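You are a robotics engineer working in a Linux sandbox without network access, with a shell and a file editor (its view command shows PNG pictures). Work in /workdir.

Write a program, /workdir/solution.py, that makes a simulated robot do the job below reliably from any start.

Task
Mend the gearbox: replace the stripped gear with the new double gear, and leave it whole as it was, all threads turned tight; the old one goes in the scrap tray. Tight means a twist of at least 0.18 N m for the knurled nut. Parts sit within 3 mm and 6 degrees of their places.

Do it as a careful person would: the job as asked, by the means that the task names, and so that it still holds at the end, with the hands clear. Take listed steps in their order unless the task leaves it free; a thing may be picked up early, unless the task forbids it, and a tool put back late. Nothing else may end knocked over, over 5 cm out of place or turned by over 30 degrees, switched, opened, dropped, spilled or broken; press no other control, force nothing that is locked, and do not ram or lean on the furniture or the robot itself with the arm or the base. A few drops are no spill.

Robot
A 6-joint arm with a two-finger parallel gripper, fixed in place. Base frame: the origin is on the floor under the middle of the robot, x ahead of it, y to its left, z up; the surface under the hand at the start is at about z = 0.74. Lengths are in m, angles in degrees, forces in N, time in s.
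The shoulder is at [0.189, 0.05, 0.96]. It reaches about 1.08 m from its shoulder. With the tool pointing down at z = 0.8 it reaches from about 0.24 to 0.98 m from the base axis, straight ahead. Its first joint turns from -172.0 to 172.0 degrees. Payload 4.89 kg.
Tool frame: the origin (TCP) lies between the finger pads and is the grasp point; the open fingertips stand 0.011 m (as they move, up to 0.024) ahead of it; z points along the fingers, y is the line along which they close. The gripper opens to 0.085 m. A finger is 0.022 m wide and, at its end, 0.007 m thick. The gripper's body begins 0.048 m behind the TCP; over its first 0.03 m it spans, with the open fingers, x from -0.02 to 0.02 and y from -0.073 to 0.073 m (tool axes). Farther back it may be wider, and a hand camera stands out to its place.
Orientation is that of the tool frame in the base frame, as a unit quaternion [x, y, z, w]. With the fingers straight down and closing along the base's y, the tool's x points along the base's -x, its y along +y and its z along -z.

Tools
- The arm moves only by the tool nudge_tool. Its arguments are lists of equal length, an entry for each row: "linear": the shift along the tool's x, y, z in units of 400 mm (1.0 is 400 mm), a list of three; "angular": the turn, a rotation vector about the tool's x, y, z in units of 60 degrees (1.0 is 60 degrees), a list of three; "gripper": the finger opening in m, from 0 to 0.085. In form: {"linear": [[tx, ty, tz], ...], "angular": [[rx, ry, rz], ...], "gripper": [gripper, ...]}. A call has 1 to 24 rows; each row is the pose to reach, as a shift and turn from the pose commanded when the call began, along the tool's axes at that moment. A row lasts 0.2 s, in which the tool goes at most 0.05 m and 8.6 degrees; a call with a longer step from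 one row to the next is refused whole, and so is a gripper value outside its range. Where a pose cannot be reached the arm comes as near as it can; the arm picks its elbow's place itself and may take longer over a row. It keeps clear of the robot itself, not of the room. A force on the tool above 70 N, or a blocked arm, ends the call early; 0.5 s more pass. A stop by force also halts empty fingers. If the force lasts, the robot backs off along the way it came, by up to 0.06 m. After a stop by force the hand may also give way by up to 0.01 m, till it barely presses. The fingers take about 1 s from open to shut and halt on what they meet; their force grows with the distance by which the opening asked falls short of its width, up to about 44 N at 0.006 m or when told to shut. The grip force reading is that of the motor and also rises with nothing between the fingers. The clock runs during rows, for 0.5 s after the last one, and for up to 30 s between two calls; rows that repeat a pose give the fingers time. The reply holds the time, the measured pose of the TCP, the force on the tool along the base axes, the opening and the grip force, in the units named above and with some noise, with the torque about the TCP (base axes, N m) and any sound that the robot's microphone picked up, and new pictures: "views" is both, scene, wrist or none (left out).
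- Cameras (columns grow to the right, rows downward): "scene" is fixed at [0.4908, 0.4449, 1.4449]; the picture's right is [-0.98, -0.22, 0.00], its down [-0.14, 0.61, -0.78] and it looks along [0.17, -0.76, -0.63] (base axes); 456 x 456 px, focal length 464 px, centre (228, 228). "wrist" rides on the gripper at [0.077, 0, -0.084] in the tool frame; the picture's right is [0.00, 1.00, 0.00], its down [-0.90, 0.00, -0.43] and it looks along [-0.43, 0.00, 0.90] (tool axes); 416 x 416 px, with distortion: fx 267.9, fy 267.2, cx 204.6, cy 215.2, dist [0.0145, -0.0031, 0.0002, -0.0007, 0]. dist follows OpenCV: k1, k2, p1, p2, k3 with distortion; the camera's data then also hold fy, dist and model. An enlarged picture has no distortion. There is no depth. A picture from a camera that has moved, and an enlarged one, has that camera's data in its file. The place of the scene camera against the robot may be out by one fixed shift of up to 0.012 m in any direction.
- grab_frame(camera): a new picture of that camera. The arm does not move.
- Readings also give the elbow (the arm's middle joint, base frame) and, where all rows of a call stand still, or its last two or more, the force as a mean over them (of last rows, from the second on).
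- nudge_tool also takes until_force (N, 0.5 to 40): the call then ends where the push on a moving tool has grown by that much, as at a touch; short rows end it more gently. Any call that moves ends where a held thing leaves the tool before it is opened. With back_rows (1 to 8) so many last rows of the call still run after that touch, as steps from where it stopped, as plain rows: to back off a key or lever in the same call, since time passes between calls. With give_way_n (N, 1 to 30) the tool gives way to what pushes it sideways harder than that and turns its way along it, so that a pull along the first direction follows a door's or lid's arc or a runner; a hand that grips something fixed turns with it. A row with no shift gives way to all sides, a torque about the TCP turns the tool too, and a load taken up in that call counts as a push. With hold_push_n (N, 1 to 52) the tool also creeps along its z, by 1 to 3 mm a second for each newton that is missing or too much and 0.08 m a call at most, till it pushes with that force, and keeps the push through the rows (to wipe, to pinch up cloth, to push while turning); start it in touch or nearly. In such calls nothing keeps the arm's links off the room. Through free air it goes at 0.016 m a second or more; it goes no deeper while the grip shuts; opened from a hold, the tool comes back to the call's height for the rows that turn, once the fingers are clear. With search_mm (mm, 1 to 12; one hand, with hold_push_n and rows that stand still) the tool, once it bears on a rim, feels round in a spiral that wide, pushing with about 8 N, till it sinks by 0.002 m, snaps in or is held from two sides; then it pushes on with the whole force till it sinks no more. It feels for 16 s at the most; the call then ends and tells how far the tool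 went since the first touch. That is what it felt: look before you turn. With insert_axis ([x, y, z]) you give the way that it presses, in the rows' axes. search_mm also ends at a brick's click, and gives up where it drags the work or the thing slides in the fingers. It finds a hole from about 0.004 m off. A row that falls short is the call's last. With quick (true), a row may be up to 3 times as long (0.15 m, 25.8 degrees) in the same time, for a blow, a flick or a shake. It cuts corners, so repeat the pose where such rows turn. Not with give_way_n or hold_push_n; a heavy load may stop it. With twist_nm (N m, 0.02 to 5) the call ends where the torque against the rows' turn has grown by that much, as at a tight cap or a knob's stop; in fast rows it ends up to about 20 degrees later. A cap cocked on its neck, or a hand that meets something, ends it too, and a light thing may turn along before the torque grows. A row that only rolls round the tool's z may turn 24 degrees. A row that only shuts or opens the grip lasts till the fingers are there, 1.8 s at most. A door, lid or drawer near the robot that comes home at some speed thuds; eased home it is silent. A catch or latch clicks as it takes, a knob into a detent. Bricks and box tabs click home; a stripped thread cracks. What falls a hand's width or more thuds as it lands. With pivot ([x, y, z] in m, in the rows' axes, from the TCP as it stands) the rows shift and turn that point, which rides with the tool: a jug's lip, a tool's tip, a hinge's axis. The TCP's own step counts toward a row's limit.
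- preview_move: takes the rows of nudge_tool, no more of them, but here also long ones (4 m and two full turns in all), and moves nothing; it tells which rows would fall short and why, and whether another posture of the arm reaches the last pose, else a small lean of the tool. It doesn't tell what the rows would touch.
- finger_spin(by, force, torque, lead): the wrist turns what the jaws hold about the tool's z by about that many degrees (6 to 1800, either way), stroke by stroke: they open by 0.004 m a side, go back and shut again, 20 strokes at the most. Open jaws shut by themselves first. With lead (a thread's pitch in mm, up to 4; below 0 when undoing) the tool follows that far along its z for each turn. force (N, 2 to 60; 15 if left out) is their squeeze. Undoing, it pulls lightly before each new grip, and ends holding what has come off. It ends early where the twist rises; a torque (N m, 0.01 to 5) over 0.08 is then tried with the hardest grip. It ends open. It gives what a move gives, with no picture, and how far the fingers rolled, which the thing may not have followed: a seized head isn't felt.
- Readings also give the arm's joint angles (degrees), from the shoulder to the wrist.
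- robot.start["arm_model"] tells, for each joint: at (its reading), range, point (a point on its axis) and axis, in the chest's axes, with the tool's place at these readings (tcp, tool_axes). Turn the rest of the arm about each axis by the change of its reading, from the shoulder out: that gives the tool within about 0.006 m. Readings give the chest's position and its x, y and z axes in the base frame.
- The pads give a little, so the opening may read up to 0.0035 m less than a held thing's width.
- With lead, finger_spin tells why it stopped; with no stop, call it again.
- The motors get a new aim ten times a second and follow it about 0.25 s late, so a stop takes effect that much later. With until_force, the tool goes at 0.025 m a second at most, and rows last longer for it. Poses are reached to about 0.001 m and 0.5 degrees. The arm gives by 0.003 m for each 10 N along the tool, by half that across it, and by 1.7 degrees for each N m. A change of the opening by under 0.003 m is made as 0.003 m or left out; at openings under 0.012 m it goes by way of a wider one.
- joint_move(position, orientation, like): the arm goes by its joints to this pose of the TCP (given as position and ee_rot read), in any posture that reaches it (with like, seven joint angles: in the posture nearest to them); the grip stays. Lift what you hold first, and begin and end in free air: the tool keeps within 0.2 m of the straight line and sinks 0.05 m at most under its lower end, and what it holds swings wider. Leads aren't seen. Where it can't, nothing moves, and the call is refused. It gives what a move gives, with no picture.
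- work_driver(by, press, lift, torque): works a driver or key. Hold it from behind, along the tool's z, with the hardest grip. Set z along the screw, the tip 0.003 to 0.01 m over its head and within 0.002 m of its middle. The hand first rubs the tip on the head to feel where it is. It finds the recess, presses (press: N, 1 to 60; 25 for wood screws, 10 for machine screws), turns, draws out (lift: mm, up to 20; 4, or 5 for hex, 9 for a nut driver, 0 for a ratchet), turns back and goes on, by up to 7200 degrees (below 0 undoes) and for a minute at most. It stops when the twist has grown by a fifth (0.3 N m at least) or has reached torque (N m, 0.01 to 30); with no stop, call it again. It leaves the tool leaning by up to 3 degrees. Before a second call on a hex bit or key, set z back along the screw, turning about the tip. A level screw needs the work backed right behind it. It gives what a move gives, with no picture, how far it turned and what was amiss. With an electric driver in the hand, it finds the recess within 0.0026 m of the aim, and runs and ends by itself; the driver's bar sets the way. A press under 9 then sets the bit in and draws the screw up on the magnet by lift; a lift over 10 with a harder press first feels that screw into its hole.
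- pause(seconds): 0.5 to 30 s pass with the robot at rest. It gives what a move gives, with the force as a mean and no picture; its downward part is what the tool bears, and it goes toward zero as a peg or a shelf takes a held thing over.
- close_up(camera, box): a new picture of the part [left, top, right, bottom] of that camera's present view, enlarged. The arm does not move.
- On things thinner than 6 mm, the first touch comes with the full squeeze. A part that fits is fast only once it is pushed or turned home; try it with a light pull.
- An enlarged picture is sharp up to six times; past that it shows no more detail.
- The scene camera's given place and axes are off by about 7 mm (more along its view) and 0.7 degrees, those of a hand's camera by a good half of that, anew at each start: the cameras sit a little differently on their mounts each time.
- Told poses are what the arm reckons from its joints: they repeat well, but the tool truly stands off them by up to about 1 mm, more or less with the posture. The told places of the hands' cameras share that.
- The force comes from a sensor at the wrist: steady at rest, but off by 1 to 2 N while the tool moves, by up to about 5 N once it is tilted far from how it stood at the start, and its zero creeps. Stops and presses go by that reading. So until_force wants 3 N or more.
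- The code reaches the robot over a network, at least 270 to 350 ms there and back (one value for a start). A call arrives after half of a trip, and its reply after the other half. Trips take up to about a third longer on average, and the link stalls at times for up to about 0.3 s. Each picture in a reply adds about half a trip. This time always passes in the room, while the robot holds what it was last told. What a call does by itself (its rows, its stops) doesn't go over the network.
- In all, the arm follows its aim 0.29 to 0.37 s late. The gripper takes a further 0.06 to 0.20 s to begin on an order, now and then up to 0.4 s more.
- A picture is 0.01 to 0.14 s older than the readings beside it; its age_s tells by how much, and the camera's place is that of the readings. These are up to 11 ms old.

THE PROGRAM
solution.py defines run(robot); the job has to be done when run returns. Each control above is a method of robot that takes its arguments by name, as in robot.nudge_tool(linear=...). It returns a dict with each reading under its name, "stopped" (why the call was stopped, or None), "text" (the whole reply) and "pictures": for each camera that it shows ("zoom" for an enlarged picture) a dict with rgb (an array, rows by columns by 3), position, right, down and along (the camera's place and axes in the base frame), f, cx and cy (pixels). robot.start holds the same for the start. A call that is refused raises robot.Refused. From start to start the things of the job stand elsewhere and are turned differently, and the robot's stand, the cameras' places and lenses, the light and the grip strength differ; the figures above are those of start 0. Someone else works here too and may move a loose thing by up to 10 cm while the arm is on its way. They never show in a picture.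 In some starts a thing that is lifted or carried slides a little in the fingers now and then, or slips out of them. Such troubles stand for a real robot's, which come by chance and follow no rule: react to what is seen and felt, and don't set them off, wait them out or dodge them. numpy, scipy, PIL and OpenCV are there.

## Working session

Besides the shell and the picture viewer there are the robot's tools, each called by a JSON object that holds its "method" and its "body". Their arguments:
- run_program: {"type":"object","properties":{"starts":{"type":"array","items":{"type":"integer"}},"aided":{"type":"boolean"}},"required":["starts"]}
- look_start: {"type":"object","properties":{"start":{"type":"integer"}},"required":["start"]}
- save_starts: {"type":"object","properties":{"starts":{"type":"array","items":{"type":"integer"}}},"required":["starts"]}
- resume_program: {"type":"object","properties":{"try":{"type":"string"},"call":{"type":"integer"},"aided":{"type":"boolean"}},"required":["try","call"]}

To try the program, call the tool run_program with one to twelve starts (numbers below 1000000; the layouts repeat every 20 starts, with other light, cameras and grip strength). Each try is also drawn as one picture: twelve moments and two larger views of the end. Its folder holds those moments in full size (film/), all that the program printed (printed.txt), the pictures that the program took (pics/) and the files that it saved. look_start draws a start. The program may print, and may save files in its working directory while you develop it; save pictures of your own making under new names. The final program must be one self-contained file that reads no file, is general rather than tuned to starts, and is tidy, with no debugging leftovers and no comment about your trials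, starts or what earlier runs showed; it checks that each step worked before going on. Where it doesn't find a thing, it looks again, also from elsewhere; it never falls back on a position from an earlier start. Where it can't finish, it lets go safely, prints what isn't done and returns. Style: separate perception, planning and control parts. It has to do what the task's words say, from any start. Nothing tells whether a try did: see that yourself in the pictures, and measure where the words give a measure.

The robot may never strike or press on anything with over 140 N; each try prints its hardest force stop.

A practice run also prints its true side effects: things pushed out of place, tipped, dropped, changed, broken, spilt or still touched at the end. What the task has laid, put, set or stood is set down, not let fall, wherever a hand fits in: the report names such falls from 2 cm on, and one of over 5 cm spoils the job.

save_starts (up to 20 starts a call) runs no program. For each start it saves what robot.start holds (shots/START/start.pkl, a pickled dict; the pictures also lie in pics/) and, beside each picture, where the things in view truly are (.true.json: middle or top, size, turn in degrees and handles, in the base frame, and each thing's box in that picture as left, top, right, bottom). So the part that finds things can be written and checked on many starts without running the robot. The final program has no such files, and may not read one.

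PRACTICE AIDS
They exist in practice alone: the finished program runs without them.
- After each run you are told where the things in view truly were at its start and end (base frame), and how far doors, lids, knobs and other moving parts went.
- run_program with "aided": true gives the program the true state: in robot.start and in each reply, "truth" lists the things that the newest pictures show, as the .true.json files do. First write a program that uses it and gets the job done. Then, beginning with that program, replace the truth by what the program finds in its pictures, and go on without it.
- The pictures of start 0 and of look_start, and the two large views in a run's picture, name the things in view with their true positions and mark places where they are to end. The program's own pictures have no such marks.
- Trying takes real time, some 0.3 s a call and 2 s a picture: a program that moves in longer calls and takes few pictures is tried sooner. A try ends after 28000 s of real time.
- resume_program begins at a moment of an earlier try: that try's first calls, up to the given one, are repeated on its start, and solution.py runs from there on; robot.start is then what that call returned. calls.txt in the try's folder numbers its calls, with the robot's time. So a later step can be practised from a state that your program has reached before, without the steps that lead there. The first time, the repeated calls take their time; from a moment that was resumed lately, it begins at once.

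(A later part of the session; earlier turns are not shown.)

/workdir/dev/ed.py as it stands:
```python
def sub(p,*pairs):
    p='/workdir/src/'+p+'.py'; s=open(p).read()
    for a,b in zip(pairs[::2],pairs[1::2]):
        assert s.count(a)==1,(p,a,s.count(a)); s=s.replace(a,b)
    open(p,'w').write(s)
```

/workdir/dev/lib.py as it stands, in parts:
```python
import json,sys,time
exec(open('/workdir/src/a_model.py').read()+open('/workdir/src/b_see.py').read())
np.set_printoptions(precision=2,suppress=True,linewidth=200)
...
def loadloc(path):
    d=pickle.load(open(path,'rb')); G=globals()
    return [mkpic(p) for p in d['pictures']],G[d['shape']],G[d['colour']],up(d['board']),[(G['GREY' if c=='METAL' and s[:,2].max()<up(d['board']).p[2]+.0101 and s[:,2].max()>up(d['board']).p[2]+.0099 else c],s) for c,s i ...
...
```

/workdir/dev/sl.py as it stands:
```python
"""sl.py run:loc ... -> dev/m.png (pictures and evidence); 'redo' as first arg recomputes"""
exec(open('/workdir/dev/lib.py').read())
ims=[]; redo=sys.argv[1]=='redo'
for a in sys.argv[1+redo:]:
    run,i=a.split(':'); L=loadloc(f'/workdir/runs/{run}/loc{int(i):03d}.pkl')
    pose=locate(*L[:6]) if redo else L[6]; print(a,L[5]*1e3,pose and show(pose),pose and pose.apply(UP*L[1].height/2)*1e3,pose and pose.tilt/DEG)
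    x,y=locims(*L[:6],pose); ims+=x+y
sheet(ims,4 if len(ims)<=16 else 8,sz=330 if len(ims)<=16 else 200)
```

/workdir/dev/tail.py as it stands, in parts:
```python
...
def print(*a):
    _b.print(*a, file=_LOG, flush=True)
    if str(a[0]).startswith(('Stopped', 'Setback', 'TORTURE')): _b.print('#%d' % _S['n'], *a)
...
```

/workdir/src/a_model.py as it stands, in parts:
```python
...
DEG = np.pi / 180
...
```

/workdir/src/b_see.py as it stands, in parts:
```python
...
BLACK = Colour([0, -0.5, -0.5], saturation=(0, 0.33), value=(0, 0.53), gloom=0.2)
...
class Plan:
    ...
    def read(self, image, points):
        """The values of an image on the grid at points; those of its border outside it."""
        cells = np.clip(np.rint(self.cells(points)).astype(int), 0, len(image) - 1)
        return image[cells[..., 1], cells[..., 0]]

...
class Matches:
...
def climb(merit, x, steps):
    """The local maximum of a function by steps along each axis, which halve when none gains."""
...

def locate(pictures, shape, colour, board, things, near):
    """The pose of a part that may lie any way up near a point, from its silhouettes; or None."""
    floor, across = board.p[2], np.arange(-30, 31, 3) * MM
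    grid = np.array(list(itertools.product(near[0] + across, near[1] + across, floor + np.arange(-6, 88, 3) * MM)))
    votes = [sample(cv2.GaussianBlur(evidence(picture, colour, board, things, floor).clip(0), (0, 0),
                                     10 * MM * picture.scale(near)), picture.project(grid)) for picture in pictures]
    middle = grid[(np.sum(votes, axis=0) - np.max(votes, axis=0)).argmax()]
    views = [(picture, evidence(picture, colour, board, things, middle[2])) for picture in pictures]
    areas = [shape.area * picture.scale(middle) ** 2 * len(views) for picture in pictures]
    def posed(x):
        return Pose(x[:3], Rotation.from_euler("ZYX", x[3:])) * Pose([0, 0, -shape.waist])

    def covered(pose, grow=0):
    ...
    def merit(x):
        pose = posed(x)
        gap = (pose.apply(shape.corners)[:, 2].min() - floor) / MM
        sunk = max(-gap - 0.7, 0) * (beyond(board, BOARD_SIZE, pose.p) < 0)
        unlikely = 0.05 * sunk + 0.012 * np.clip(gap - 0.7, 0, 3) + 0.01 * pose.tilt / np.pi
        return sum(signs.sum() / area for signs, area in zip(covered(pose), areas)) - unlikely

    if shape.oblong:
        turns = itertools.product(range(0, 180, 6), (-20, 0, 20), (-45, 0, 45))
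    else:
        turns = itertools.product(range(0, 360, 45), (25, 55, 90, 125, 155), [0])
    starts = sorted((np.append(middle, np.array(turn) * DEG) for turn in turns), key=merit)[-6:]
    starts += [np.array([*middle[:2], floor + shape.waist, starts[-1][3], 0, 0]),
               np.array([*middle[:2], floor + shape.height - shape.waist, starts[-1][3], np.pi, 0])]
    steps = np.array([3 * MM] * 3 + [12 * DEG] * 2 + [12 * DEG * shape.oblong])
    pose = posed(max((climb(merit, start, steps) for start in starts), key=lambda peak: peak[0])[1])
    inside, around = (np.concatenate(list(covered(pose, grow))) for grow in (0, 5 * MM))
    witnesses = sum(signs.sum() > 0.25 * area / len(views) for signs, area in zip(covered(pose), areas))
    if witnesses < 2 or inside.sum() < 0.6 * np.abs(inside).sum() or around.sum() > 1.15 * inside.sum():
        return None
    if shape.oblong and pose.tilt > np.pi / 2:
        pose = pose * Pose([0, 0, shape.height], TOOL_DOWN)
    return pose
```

```bash
cd /workdir && cp -r src old/src_v3 && python3 - <<'EOF'
exec(open('/workdir/dev/ed.py').read())
sub('b_see','''        unlikely = 0.05 * sunk + 0.012 * np.clip(gap - 0.7, 0, 3) + 0.01 * pose.tilt / np.pi
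        return sum(signs.sum() / area for signs, area in zip(covered(pose), areas)) - unlikely

    if shape.oblong:
        turns = itertools.product(range(0, 180, 6), (-20, 0, 20), (-45, 0, 45))
    else:
        turns = itertools.product(range(0, 360, 45), (25, 55, 90, 125, 155), [0])
    starts = sorted((np.append(middle, np.array(turn) * DEG) for turn in turns), key=merit)[-6:]
    starts += [np.array([*middle[:2], floor + shape.waist, starts[-1][3], 0, 0]),
               np.array([*middle[:2], floor + shape.height - shape.waist, starts[-1][3], np.pi, 0])]
''','''        filled = sum(signs.sum() / area for signs, area in zip(covered(pose), areas))
        doubt = 0.06 * pose.tilt / np.pi        # an upright part with its shadow looks much like an upturned one
        return filled * (1 - doubt) - 0.05 * sunk - 0.012 * np.clip(gap - 0.7, 0, 3)

    def best_turned(z, pitch, roll):
        return max((np.array([*middle[:2], z, yaw * DEG, pitch * DEG, roll * DEG]) for yaw in range(0, 180, 6)), key=merit)

    slopes = ((-20, 0, 20), (-45, 0, 45)) if shape.oblong else (range(-150, 181, 30), [0])
    starts = [best_turned(middle[2], *slope) for slope in itertools.product(*slopes)]
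    starts += [best_turned(floor + shape.waist, 0, 0), best_turned(floor + shape.height - shape.waist, 180, 0)]
''')
EOF
time python3 dev/tl.py '0[12][0-9]_start*' > /tmp/tl_new.txt; cut -c1-150 /tmp/tl_new.txt | grep -v "019_start42\|016_start6:.* bearing"
```

```text
015_start13:1 double  true z798 tilt 0 | [ 0.3 -0.5 -0.4] tilt 1 | [-0.  -0.4 -1.2] tilt 2 2.7s
015_start3:1 bearing true z754 tilt 0 | [-0.1  1.8  0.2] tilt 1 | [-0.1  1.6  0.1] tilt 0 9.4s
015_start4:1 knurled true z757 tilt 0 | [-66.   30.2   7.1] tilt 100 | [-0.2  0.3  0.1] tilt 0 2.6s
016_start0:1 knurled true z757 tilt 0 | [ 0.   1.8 -0.2] tilt 1 | [ 0.1  1.8 -0.4] tilt 1 2.9s
016_start0:2 double  true z760 tilt 0 | [-0.3  1.  -0.4] tilt 0 | [-0.3  1.  -0.5] tilt 0 3.4s
016_start0:3 output  true z763 tilt 0 | [-0.6  1.8 -0.4] tilt 0 | [-0.6  1.8 -0.5] tilt 0 3.6s
016_start1:1 knurled true z757 tilt 0 | [-0.8 -1.  -0. ] tilt 0 | [-0.8 -1.  -0. ] tilt 0 2.8s
016_start1:2 knurled true z757 tilt 180 | [-1.4  0.2  0.4] tilt 179 | [-1.4  0.2  0.2] tilt 180 2.6s
016_start1:3 knurled true z757 tilt 180 | [-1.  -0.8  0.2] tilt 180 | [-1.  -0.7  0.2] tilt 179 2.3s
016_start1:4 knurled true z757 tilt 180 | [-0.9 -0.4  0.2] tilt 180 | [-0.9 -0.4  0.2] tilt 179 2.2s
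016_start10:1 strippe true z764 tilt 0 | [-0.6 -0.6 -0.2] tilt 7 | [-0.2 -0.6 -1. ] tilt 7 3.4s
016_start10:2 output  true z788 tilt 0 | [ -0.1   0.6 -25.3] tilt 0 | [ -0.2   0.6 -25.5] tilt 0 3.5s
016_start11:1 strippe true z764 tilt 0 | [-0.2 -1.3  0.7] tilt 8 | [-0.1 -1.1 -0. ] tilt 6 3.2s
016_start11:2 double  true z778 tilt 53 | [ 1.4 -0.2  0.6] tilt 55 | [ 1.3 -0.   0.8] tilt 54 2.5s
016_start11:3 double  true z760 tilt 0 | [ 0.7 -0.5  0.1] tilt 0 | [ 0.7 -0.5 -0.1] tilt 0 3.2s
016_start11:4 bearing true z754 tilt 0 | [ 1.  -0.6  1.8] tilt 7 | [ 1.  -0.   0.8] tilt 1 9.5s
016_start15:1 strippe true z764 tilt 0 | [ 0.5 -4.7 -1.5] tilt 5 | [ 0.5 -4.2 -1.9] tilt 3 3.4s
016_start15:2 strippe true z764 tilt 0 | [-0.6 -4.3 -1.2] tilt 6 | [-0.2 -2.7 -1.8] tilt 3 3.3s
016_start15:3 strippe true z764 tilt 0 | [ 0.4 -2.  -1.4] tilt 7 | [ 0.5 -1.7 -2. ] tilt 5 3.1s
016_start15:4 strippe true z764 tilt 0 | [ 1.1 -0.7 -1. ] tilt 6 | [ 1.1 -0.5 -1.4] tilt 7 3.6s
016_start15:5 double  true z760 tilt 0 | [ 0.2 -0.7 -0.4] tilt 0 | [ 0.2 -0.7 -0.5] tilt 0 3.5s
016_start16:1 output  true z763 tilt 0 | [-0.4  1.2 -0.4] tilt 0 | [-0.2  1.2 -0.5] tilt 0 3.6s
016_start16:2 output  true z763 tilt 0 | [-0.1  1.  -0.4] tilt 0 | [-0.1  1.  -0.5] tilt 0 2.9s
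016_start2:1 knurled true z757 tilt 180 | [-1.6  0.6  0. ] tilt 179 | [-1.6  0.6  0. ] tilt 179 3.0s
016_start2:2 knurled true z757 tilt 180 | [-1.6  0.6 -0.4] tilt 180 | [-1.6  0.6 -0.4] tilt 179 2.5s
016_start2:3 knurled true z763 tilt 147 | [-0.8  4.  -5.9] tilt 6 | [-1.7  3.3 -3.7] tilt 31 2.9s
016_start2:4 knurled true z763 tilt 147 | [-0.6  4.  -5.9] tilt 7 | [-1.5  3.3 -3.7] tilt 33 3.6s
016_start2:5 knurled true z763 tilt 147 | [-0.8  4.1 -5.9] tilt 6 | [-1.6  3.5 -3.7] tilt 31 2.9s
016_start2:6 knurled true z763 tilt 147 | [-0.7  3.8 -5.9] tilt 6 | [-1.6  3.5 -3.7] tilt 33 2.7s
016_start2:7 knurled true z763 tilt 147 | [-0.7  4.  -5.9] tilt 6 | [-1.7  3.4 -3.7] tilt 32 3.1s
016_start2:8 knurled true z763 tilt 147 | [-0.8  4.  -5.9] tilt 6 | [-1.7  3.4 -3.9] tilt 32 3.2s
016_start2:9 knurled true z763 tilt 147 | [-0.5  3.9 -5.9] tilt 7 | [-1.5  3.5 -3.8] tilt 34 3.0s
016_start5:1 knurled true z757 tilt 180 | [ 0.5 -0.2 -0.4] tilt 179 | [ 0.4 -0.2 -0.4] tilt 179 2.6s
016_start5:2 output  true z763 tilt 0 | [ 0.1  0.1 -0.3] tilt 0 | [ 0.2  0.1 -0.7] tilt 0 3.2s
016_start5:3 output  true z763 tilt 0 | [ 0.   0.1 -0.3] tilt 1 | [ 0.   0.2 -0.7] tilt 0 3.4s
016_start5:4 output  true z763 tilt 0 | [-0.3 -0.5 -0.5] tilt 1 | [-0.1 -0.5 -0.7] tilt 0 3.3s
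016_start5:5 knurled true z757 tilt 0 | [ 0.7  0.4 -0.6] tilt 1 | [ 0.7  0.4 -0.6] tilt 0 2.7s
016_start5:6 knurled true z763 tilt 90 | [-0.3 -0.1 -0.5] tilt 92 | [-0.2 -0.1 -0.5] tilt 91 2.7s
016_start5:7 knurled true z757 tilt 0 | [-0.4 -0.5 -0.8] tilt 0 | [-0.4 -0.5 -0.8] tilt 0 2.6s
016_start6:1 knurled true z757 tilt 180 | [ 0.  -0.2  0. ] tilt 180 | [ 0.  -0.2  0. ] tilt 179 2.5s
016_start6:3 output  true z763 tilt 0 | [-0.2 -0.6 -0. ] tilt 0 | [-0.2 -0.6 -0.1] tilt 0 3.0s
016_start6:4 output  true z763 tilt 0 | [ 0.1 -1.  -0. ] tilt 0 | [ 0.1 -1.  -0.1] tilt 0 3.3s
016_start7:1 knurled true z831 tilt 0 | [-0.5 -1.1 -0.8] tilt 2 | [-0.5 -1.  -1. ] tilt 0 2.6s
016_start8:1 double  true z760 tilt 0 | [ 0.2  0.5 -0.6] tilt 0 | [ 0.2  0.5 -0.7] tilt 0 3.0s
016_start8:2 double  true z760 tilt 0 | [-0.3  1.1 -0.6] tilt 0 | [-0.3  1.1 -0.7] tilt 0 3.1s
016_start8:3 double  true z779 tilt 58 | [-0.9  0.  -1.3] tilt 58 | [-1.   0.  -1.3] tilt 58 2.6s
016_start8:4 double  true z760 tilt 0 | [-0.1  1.3 -0.8] tilt 0 | [ 0.1  1.1 -0.7] tilt 0 2.9s
017_start1:1 bearing true z779 tilt 0 | [ -1.   -0.6 -24.9] tilt 0 | [ -1.   -0.6 -24.9] tilt 0 8.2s
017_start1:2 knurled true z782 tilt 0 | [ -1.3  -0.7 -24.9] tilt 1 | [ -1.3  -0.7 -24.9] tilt 0 2.3s
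017_start12:1 bearing true z848 tilt 1 | None | None 8.4s
017_start12:2 bearing true z754 tilt 0 | [ 0.6 -1.4  4. ] tilt 18 | [ 0.8 -0.5  0.5] tilt 0 8.8s
017_start12:3 bearing true z754 tilt 0 | [ 0.9 -0.1  1.1] tilt 2 | [ 0.7 -0.1  0.7] tilt 1 10.8s
017_start12:4 bearing true z754 tilt 0 | [ 1.5 -0.6  0.3] tilt 1 | [ 1.5 -0.8  0.3] tilt 1 9.5s
017_start12:5 bearing true z754 tilt 0 | [ 1.4 -0.7  0.7] tilt 2 | [ 1.6 -0.5 -0. ] tilt 0 7.9s
017_start12:6 bearing true z754 tilt 0 | [ 1.4 -0.5  0.7] tilt 0 | [ 1.6 -0.5  0.5] tilt 0 9.3s
017_start12:7 bearing true z754 tilt 0 | [ 1.1 -0.1  1.1] tilt 1 | [ 1.1 -0.5  0.7] tilt 0 6.0s
017_start12:8 bearing true z754 tilt 0 | [ 0.8 -0.1  2.6] tilt 10 | [ 1.  -0.5  0.3] tilt 1 11.5s
017_start12:9 bearing true z754 tilt 0 | [-2.6  6.3  3.2] tilt 14 | [ 1.5 -0.8  1.4] tilt 1 11.9s
017_start12:10 bearing true z754 tilt 0 | [ 1.6 -0.9  1.4] tilt 1 | [ 1.6 -0.8  0.3] tilt 1 12.9s
017_start12:11 bearing true z778 tilt 0 | [  0.3  -0.4 -22.8] tilt 5 | [  0.3   0.2 -23.7] tilt 1 11.5s
017_start13:1 bearing true z846 tilt 0 | [ 58.8   3.1 -85.9] tilt 25 | [ 58.6   2.7 -90.8] tilt 2 6.0s
017_start13:2 bearing true z846 tilt 0 | [ 58.6   2.3 -86.7] tilt 21 | None 5.4s
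017_start13:3 bearing true z756 tilt 1 | [-0.6 -1.2  1.4] tilt 13 | [ 0.3 -0.6  0.1] tilt 2 10.2s
017_start13:4 bearing true z754 tilt 0 | [-1.2 -1.7  1.4] tilt 6 | [-0.4 -1.5  0.2] tilt 0 11.3s
017_start13:5 bearing true z754 tilt 0 | [-1.1 -0.9  1.6] tilt 7 | [-0.5 -1.3  0.4] tilt 1 11.5s
017_start13:6 bearing true z754 tilt 0 | [-1.2 -1.7  1.9] tilt 9 | [-0.5 -0.9  0.2] tilt 0 11.2s
017_start13:7 bearing true z754 tilt 0 | [-1.1 -1.1  1.9] tilt 7 | [-0.6 -1.5  0.7] tilt 1 11.0s
017_start13:8 bearing true z754 tilt 0 | [-1.5 -1.9  1.9] tilt 9 | [-0.5 -1.3  0.4] tilt 1 11.3s
017_start13:9 bearing true z754 tilt 0 | [-0.8 -0.   1.3] tilt 6 | [ 0.3 -0.4 -0.1] tilt 0 10.6s
017_start13:10 bearing true z754 tilt 0 | [ 0.1 -1.   0.4] tilt 1 | [ 0.3 -0.8  0.1] tilt 0 10.8s
017_start13:11 bearing true z754 tilt 0 | [-0.1 -0.4  1.2] tilt 6 | [ 0.4 -1.3  0.6] tilt 1 11.4s
017_start13:12 bearing true z754 tilt 0 | [-0.  -1.1  3.9] tilt 18 | [ 0.4 -1.1  0.2] tilt 0 10.5s
017_start17:1 knurled true z831 tilt 0 | [ 0.9  0.7 -0.8] tilt 0 | [ 1.1  0.7 -1.2] tilt 0 2.6s
017_start17:2 knurled true z757 tilt 0 | [ 1.7  1.1 -0.2] tilt 2 | [ 1.6  1.1 -0.2] tilt 3 2.5s
017_start18:1 knurled true z757 tilt 0 | [-1.4  0.2 -0.4] tilt 1 | [-1.4  0.2 -0.4] tilt 0 2.7s
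017_start18:2 knurled true z792 tilt 0 | [-1.8 -0.2 -0.4] tilt 0 | [-1.8 -0.1 -0.6] tilt 0 3.0s
017_start18:3 knurled true z757 tilt 0 | [-1.2  0.5 -0.6] tilt 0 | [-1.4  0.5 -0.6] tilt 0 2.5s
017_start2:1 bearing true z763 tilt 6 | [-1.7  0.7  0.6] tilt 6 | [-1.5  0.2  0.1] tilt 6 8.8s
017_start2:2 bearing true z754 tilt 180 | [-0.8  0.3  0.6] tilt 5 | [-1.6  0.7  1.8] tilt 5 8.0s
017_start2:3 bearing true z754 tilt 180 | [-0.8  0.5  0.6] tilt 5 | [-1.4  0.9  1.8] tilt 6 8.7s
017_start2:4 bearing true z754 tilt 180 | [-1.   0.2  0.6] tilt 5 | [-1.9  0.4  1.8] tilt 5 7.5s
017_start2:5 bearing true z754 tilt 180 | [-1.6 -0.1  1.2] tilt 7 | [-0.8  0.8  1. ] tilt 4 6.9s
017_start2:6 bearing true z754 tilt 180 | [-1.2  0.   0.6] tilt 5 | [-0.7  0.4 -0.5] tilt 0 7.9s
017_start2:7 bearing true z754 tilt 180 | [-1.2 -0.1  0.6] tilt 5 | [-1.9  1.2  2.9] tilt 3 7.4s
017_start2:8 bearing true z754 tilt 180 | [-0.8  0.4  0.6] tilt 5 | [-1.4  0.9  1.8] tilt 6 6.9s
017_start2:9 bearing true z754 tilt 180 | [-1.   0.1  0.6] tilt 5 | [-1.8  0.6  2.1] tilt 8 6.4s
017_start2:10 bearing true z754 tilt 180 | [-0.9  0.3  0.6] tilt 5 | [-1.6  0.7  1.9] tilt 7 6.7s
017_start2:11 bearing true z754 tilt 180 | [-1.   0.2  0.6] tilt 5 | [-2.1  0.8  2.5] tilt 6 7.4s
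017_start2:12 bearing true z754 tilt 180 | [-0.9  0.2  0.6] tilt 5 | [-1.3  1.   1.9] tilt 6 7.2s
017_start2:13 bearing true z754 tilt 180 | [-1.1  0.1  0.6] tilt 5 | [-1.5  1.4  2.5] tilt 5 6.1s
017_start3:1 bearing true z754 tilt 0 | [-0.9  1.   0.7] tilt 4 | [-0.6  1.2 -0. ] tilt 0 8.1s
017_start3:2 double  true z765 tilt 12 | [-0.   1.7  0.5] tilt 13 | [-0.   1.8  0.2] tilt 12 2.8s
017_start3:3 bearing true z754 tilt 0 | [-0.9  1.8 -0. ] tilt 1 | [-0.7  1.6 -0.3] tilt 0 7.6s
017_start3:4 bearing true z754 tilt 0 | [-0.4  1.7  0.3] tilt 1 | [-0.2  1.7 -0. ] tilt 0 8.1s
017_start3:5 bearing true z754 tilt 0 | [ 0.5  0.8 -0.3] tilt 0 | [0.5 0.2 0.1] tilt 1 8.5s
017_start3:6 knurled true z757 tilt 0 | [-0.5  1.3 -0.2] tilt 1 | [-0.5  1.3 -0.2] tilt 1 2.3s
017_start4:1 bearing true z754 tilt 0 | [-0.3  0.9  0.5] tilt 2 | [-0.1  0.9 -0. ] tilt 0 8.0s
017_start4:2 output  true z763 tilt 0 | [-0.9  0.7 -0. ] tilt 0 | [-0.9  0.7 -0.1] tilt 0 2.7s
017_start4:3 output  true z763 tilt 0 | [-0.4  0.3 -0. ] tilt 0 | [-0.4  0.3 -0.1] tilt 0 2.9s
017_start5:1 knurled true z792 tilt 0 | [-0.5 -0.1 -0.3] tilt 2 | [-0.4 -0.1 -0.3] tilt 1 2.7s
017_start5:2 output  true z763 tilt 0 | [-0.2 -0.1 -0.4] tilt 0 | [-0.2 -0.2 -0.6] tilt 0 2.5s
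017_start5:3 double  true z760 tilt 0 | [-0.4  0.  -0.4] tilt 1 | [-0.4  0.1 -0.6] tilt 0 2.8s
017_start5:4 double  true z760 tilt 0 | [-0.1  0.1 -0.4] tilt 0 | [-0.1  0.1 -0.6] tilt 0 2.8s
017_start6:1 knurled true z757 tilt 180 | [ 0.4 -0.5  0.3] tilt 179 | [ 0.5 -0.2  0.6] tilt 177 2.2s
017_start6:2 knurled true z757 tilt 0 | [-0.5 -0.4 -0.1] tilt 0 | [-0.5 -0.4 -0.1] tilt 0 2.5s
017_start6:3 knurled true z763 tilt 90 | [ 0.5 -0.4 -0. ] tilt 89 | [ 0.5 -0.3 -0. ] tilt 89 2.1s
017_start6:4 knurled true z757 tilt 0 | [ 0.1 -0.  -0.1] tilt 0 | [ 0.1 -0.  -0.1] tilt 0 2.3s
017_start8:1 bearing true z754 tilt 0 | [-0.2  0.9 -0.6] tilt 0 | [-0.   1.1 -0.7] tilt 0 5.6s
017_start8:2 bearing true z754 tilt 0 | [-0.3  0.9 -0.6] tilt 0 | [-0.3  1.2 -0.6] tilt 0 6.2s
017_start8:3 bearing true z754 tilt 0 | [-0.4  0.9 -0.6] tilt 0 | [-0.4  0.9 -0.6] tilt 0 7.2s
018_start24:1 output  | NO TRUTH tilt 0 | NO TRUTH tilt 0 2.7s
018_start27:1 knurled | NO TRUTH tilt 0 | NO TRUTH tilt 0 2.1s
019_start32:1 knurled | NO TRUTH tilt 0 | NO TRUTH tilt 0 2.4s
019_start39:1 double  | NO TRUTH tilt 2 | NO TRUTH tilt 0 3.1s
020_start42:1 knurled | NO TRUTH tilt 2 | NO TRUTH tilt 1 2.8s
021_start45:1 bearing | NO TRUTH tilt 0 | NO TRUTH tilt 0 8.9s
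021_start47:1 output  | NO TRUTH tilt 0 | NO TRUTH tilt 0 2.8s
021_start53:1 knurled | NO TRUTH tilt 174 | NO TRUTH tilt 0 2.1s
021_start53:2 knurled | NO TRUTH tilt 90 | NO TRUTH tilt 90 2.2s
021_start53:3 knurled | NO TRUTH tilt 175 | NO TRUTH tilt 0 2.4s
021_start53:4 knurled | NO TRUTH tilt 145 | NO TRUTH tilt 90 2.3s
021_start53:5 knurled | NO TRUTH tilt 173 | NO TRUTH tilt 0 2.5s
021_start53:6 knurled | NO TRUTH tilt 90 | NO TRUTH tilt 90 2.1s
021_start53:7 knurled | NO TRUTH tilt 0 | NO TRUTH tilt 0 2.4s
real	6m46.826s
user	13m4.513s
sys	0m9.615s
```

```bash
cd /workdir && python3 - <<'EOF'
exec(open('/workdir/dev/ed.py').read())
sub('b_see','''        filled = sum(signs.sum() / area for signs, area in zip(covered(pose), areas))
        doubt = 0.06 * pose.tilt / np.pi        # an upright part with its shadow looks much like an upturned one
        return filled * (1 - doubt) - 0.05 * sunk - 0.012 * np.clip(gap - 0.7, 0, 3)
''','''        unlikely = 0.05 * sunk + 0.012 * np.clip(gap - 0.7, 0, 3) + 0.01 * pose.tilt / np.pi
        if colour is BLACK and pose.tilt > 155 * DEG:       # with its shadow, an upright nut looks much like that
            unlikely += 0.055
        return sum(signs.sum() / area for signs, area in zip(covered(pose), areas)) - unlikely
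''')
EOF
(python3 dev/tl.py '0[12][0-9]_start*' NUT | grep -v 019_start42;  python3 dev/tl.py '017_start2' ) | cut -c1-150
```

```text
015_start4:1 knurled true z757 tilt 0 | [-66.   30.2   7.1] tilt 100 | [-0.2  0.3  0.1] tilt 0 2.3s
016_start0:1 knurled true z757 tilt 0 | [ 0.   1.8 -0.2] tilt 1 | [ 0.1  1.8 -0.4] tilt 1 1.9s
016_start1:1 knurled true z757 tilt 0 | [-0.8 -1.  -0. ] tilt 0 | [-0.8 -1.  -0. ] tilt 0 2.2s
016_start1:2 knurled true z757 tilt 180 | [-1.4  0.2  0.4] tilt 179 | [-1.4  0.2  0.4] tilt 180 2.4s
016_start1:3 knurled true z757 tilt 180 | [-1.  -0.8  0.2] tilt 180 | [-1.  -0.7  0.2] tilt 180 1.9s
016_start1:4 knurled true z757 tilt 180 | [-0.9 -0.4  0.2] tilt 180 | [-0.9 -0.4  0.2] tilt 180 2.0s
016_start2:1 knurled true z757 tilt 180 | [-1.6  0.6  0. ] tilt 179 | [-1.7  0.6  0. ] tilt 179 2.3s
016_start2:2 knurled true z757 tilt 180 | [-1.6  0.6 -0.4] tilt 180 | [-1.6  0.6 -0.4] tilt 179 2.4s
016_start2:3 knurled true z763 tilt 147 | [-0.8  4.  -5.9] tilt 6 | [-1.5  1.2 -0.3] tilt 147 2.8s
016_start2:4 knurled true z763 tilt 147 | [-0.6  4.  -5.9] tilt 7 | [-1.3  1.2 -0.4] tilt 145 2.9s
016_start2:5 knurled true z763 tilt 147 | [-0.8  4.1 -5.9] tilt 6 | [-1.5  1.3 -0.3] tilt 147 2.7s
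016_start2:6 knurled true z763 tilt 147 | [-0.7  3.8 -5.9] tilt 6 | [-1.4  1.3 -0.3] tilt 146 2.5s
016_start2:7 knurled true z763 tilt 147 | [-0.7  4.  -5.9] tilt 6 | [-1.3  1.1 -0.2] tilt 144 2.7s
016_start2:8 knurled true z763 tilt 147 | [-0.8  4.  -5.9] tilt 6 | [-1.5  1.3 -0.6] tilt 148 2.5s
016_start2:9 knurled true z763 tilt 147 | [-0.5  3.9 -5.9] tilt 7 | [-1.4  1.2 -0.3] tilt 144 2.7s
016_start5:1 knurled true z757 tilt 180 | [ 0.5 -0.2 -0.4] tilt 179 | [ 0.5 -0.2 -0.6] tilt 180 2.3s
016_start5:5 knurled true z757 tilt 0 | [ 0.7  0.4 -0.6] tilt 1 | [ 0.7  0.4 -0.6] tilt 1 2.3s
016_start5:6 knurled true z763 tilt 90 | [-0.3 -0.1 -0.5] tilt 92 | [-0.2 -0.1 -0.5] tilt 91 2.3s
016_start5:7 knurled true z757 tilt 0 | [-0.4 -0.5 -0.8] tilt 0 | [-0.4 -0.5 -0.8] tilt 0 2.3s
016_start6:1 knurled true z757 tilt 180 | [ 0.  -0.2  0. ] tilt 180 | [ 0.  -0.2 -0.2] tilt 180 2.4s
016_start7:1 knurled true z831 tilt 0 | [-0.5 -1.1 -0.8] tilt 2 | [-0.3 -1.2 -1. ] tilt 1 2.6s
017_start1:2 knurled true z782 tilt 0 | [ -1.3  -0.7 -24.9] tilt 1 | [ -1.3  -0.6 -24.9] tilt 1 2.4s
017_start17:1 knurled true z831 tilt 0 | [ 0.9  0.7 -0.8] tilt 0 | [ 1.1  0.7 -1.2] tilt 0 2.3s
017_start17:2 knurled true z757 tilt 0 | [ 1.7  1.1 -0.2] tilt 2 | [ 1.6  1.1 -0.2] tilt 3 2.0s
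017_start18:1 knurled true z757 tilt 0 | [-1.4  0.2 -0.4] tilt 1 | [-1.4  0.2 -0.4] tilt 0 2.3s
017_start18:2 knurled true z792 tilt 0 | [-1.8 -0.2 -0.4] tilt 0 | [-1.8 -0.1 -0.6] tilt 0 2.4s
017_start18:3 knurled true z757 tilt 0 | [-1.2  0.5 -0.6] tilt 0 | [-1.4  0.5 -0.6] tilt 0 2.2s
017_start3:6 knurled true z757 tilt 0 | [-0.5  1.3 -0.2] tilt 1 | [-0.5  1.3 -0.2] tilt 1 2.4s
017_start5:1 knurled true z792 tilt 0 | [-0.5 -0.1 -0.3] tilt 2 | [-0.5 -0.1 -0.3] tilt 2 2.7s
017_start6:1 knurled true z757 tilt 180 | [ 0.4 -0.5  0.3] tilt 179 | [ 0.5 -0.5  0.1] tilt 179 2.4s
017_start6:2 knurled true z757 tilt 0 | [-0.5 -0.4 -0.1] tilt 0 | [-0.5 -0.4 -0.1] tilt 0 2.6s
017_start6:3 knurled true z763 tilt 90 | [ 0.5 -0.4 -0. ] tilt 89 | [ 0.5 -0.3 -0. ] tilt 89 2.3s
017_start6:4 knurled true z757 tilt 0 | [ 0.1 -0.  -0.1] tilt 0 | [ 0.1 -0.  -0.1] tilt 0 2.2s
018_start27:1 knurled | NO TRUTH tilt 0 | NO TRUTH tilt 1 2.1s
019_start32:1 knurled | NO TRUTH tilt 0 | NO TRUTH tilt 0 2.4s
020_start42:1 knurled | NO TRUTH tilt 2 | NO TRUTH tilt 1 2.6s
021_start53:1 knurled | NO TRUTH tilt 174 | NO TRUTH tilt 0 2.3s
021_start53:2 knurled | NO TRUTH tilt 90 | NO TRUTH tilt 90 2.2s
021_start53:3 knurled | NO TRUTH tilt 175 | NO TRUTH tilt 0 2.5s
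021_start53:4 knurled | NO TRUTH tilt 145 | NO TRUTH tilt 90 2.4s
021_start53:5 knurled | NO TRUTH tilt 173 | NO TRUTH tilt 0 2.9s
021_start53:6 knurled | NO TRUTH tilt 90 | NO TRUTH tilt 90 2.3s
021_start53:7 knurled | NO TRUTH tilt 0 | NO TRUTH tilt 0 2.6s
017_start2:1 bearing true z763 tilt 6 | [-1.7  0.7  0.6] tilt 6 | [-1.7  0.7  0.1] tilt 6 8.3s
017_start2:2 bearing true z754 tilt 180 | [-0.8  0.3  0.6] tilt 5 | [-1.7  1.   2.9] tilt 8 7.2s
017_start2:3 bearing true z754 tilt 180 | [-0.8  0.5  0.6] tilt 5 | [-1.4  0.9  1.8] tilt 6 7.5s
017_start2:4 bearing true z754 tilt 180 | [-1.   0.2  0.6] tilt 5 | [-1.9  0.4  1.8] tilt 5 6.4s
017_start2:5 bearing true z754 tilt 180 | [-1.6 -0.1  1.2] tilt 7 | [-1.6  0.3  1.6] tilt 6 6.6s
017_start2:6 bearing true z754 tilt 180 | [-1.2  0.   0.6] tilt 5 | [-1.8  0.8  1.8] tilt 4 7.1s
017_start2:7 bearing true z754 tilt 180 | [-1.2 -0.1  0.6] tilt 5 | [-0.4  0.4 -0.5] tilt 0 7.8s
017_start2:8 bearing true z754 tilt 180 | [-0.8  0.4  0.6] tilt 5 | [-1.8  1.1  2.5] tilt 7 7.8s
017_start2:9 bearing true z754 tilt 180 | [-1.   0.1  0.6] tilt 5 | [-1.6  1.4  2.9] tilt 8 6.7s
017_start2:10 bearing true z754 tilt 180 | [-0.9  0.3  0.6] tilt 5 | [-1.6  0.7  1.9] tilt 7 6.8s
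017_start2:11 bearing true z754 tilt 180 | [-1.   0.2  0.6] tilt 5 | [-1.7  0.8  2.3] tilt 6 7.8s
017_start2:12 bearing true z754 tilt 180 | [-0.9  0.2  0.6] tilt 5 | [-0.9  0.4  0.6] tilt 5 7.3s
017_start2:13 bearing true z754 tilt 180 | [-1.1  0.1  0.6] tilt 5 | [-1.5  1.4  2.5] tilt 5 6.3s
```

```bash
cd /workdir && cat > /tmp/t.py <<'EOF'
exec(open('/workdir/dev/lib.py').read())
code=open('/workdir/src/b_see.py').read()
code=code[code.index('def locate('):]
code=code[:code.index("    pose = posed(max(")]+'''
    for s in starts:
        b,x=climb(merit,s,steps); print('  start',s[3:]/DEG,'%.3f'%merit(s),'->%.3f'%b,x[:3]*1e3,x[3:]/DEG)
'''
exec(code)
for i in (2,9):
    print(i); locate(*loadloc(f'/workdir/runs/017_start2/loc{i:03d}.pkl')[:6])
EOF
python3 /tmp/t.py; python3 dev/sl.py redo 017_start2:2 017_start2:9
```

```text
2
  start [ 48. -20. -45.] -1.507 ->0.852 [ 703.94 -665.02  760.25] [40.5  4.   4.5]
  start [ 48. -20.   0.] -1.120 ->0.867 [ 704.31 -665.58  758.94] [40.5   3.25  3.75]
  start [ 48. -20.  45.] -1.606 ->0.845 [ 704.13 -664.45  761.  ] [40.5   4.    8.25]
  start [ 42.   0. -45.] -0.064 ->0.751 [ 717.44 -656.58  753.88] [42.   0.   1.5]
  start [42.  0.  0.] 0.406 ->0.644 [ 724.75 -649.64  755.  ] [42.  0.  6.]
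  start [42.  0. 45.] -0.254 ->0.740 [ 718.   -655.64  755.19] [42.    0.    6.75]
  start [ 30.  20. -45.] -1.440 ->0.898 [ 705.25 -665.95  756.88] [42.   0.5  7.5]
  start [30. 20.  0.] -1.054 ->0.898 [ 705.25 -665.95  756.88] [42.   0.5  7.5]
  start [36. 20. 45.] -1.569 ->0.886 [ 703.94 -666.14  757.82] [41.25  1.25  6.75]
  start [42.  0.  0.] 0.509 ->0.582 [ 729.63 -645.33  754.88] [42.    0.    5.25]
  start [ 42. 180.   0.] 0.499 ->0.587 [ 728.31 -646.45  754.69] [ 42.   180.    -5.25]
9
  start [ 48. -20. -45.] -1.515 ->0.849 [ 703.91 -664.86  760.63] [40.5  4.   6. ]
  start [ 48. -20.   0.] -1.128 ->0.853 [ 704.48 -664.68  759.88] [40.5  4.   3. ]
  start [ 48. -20.  45.] -1.611 ->0.844 [ 703.16 -664.3   761.19] [39.75  4.    9.  ]
  start [ 42.   0. -45.] -0.069 ->0.771 [ 715.73 -657.93  754.25] [42.  0.  3.]
  start [42.  0.  0.] 0.398 ->0.616 [ 726.41 -647.99  755.  ] [42.  0.  6.]
  start [42.  0. 45.] -0.259 ->0.777 [ 715.16 -658.11  755.19] [42.  0.  6.]
  start [ 30.  20. -45.] -1.439 ->0.895 [ 705.41 -665.61  756.88] [42.75 -1.    7.5 ]
  start [30. 20.  0.] -1.055 ->0.827 [ 710.1  -661.11  757.44] [41.25  2.    5.25]
  start [36. 20. 45.] -1.569 ->0.895 [ 705.41 -665.61  756.88] [42.75 -1.    7.5 ]
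  start [42.  0.  0.] 0.498 ->0.597 [ 727.73 -647.05  754.5 ] [42.   0.   4.5]
  start [ 42. 180.   0.] 0.488 ->0.562 [ 729.98 -644.8   755.07] [ 42.   180.    -6.75]
017_start2:2 [ 700.19 -668.58  760.13] [ 704.88 -665.59  752.91] yaw 42.00 tilt [ 5.37 -5.23] [ 705.25 -665.95  756.88] 7.516553097321124
017_start2:9 [ 700.16 -668.61  760.13] [ 705.11 -665.18  752.91] yaw 42.75 tilt [ 4.35 -6.16] [ 705.41 -665.61  756.88] 7.565995094677182
```

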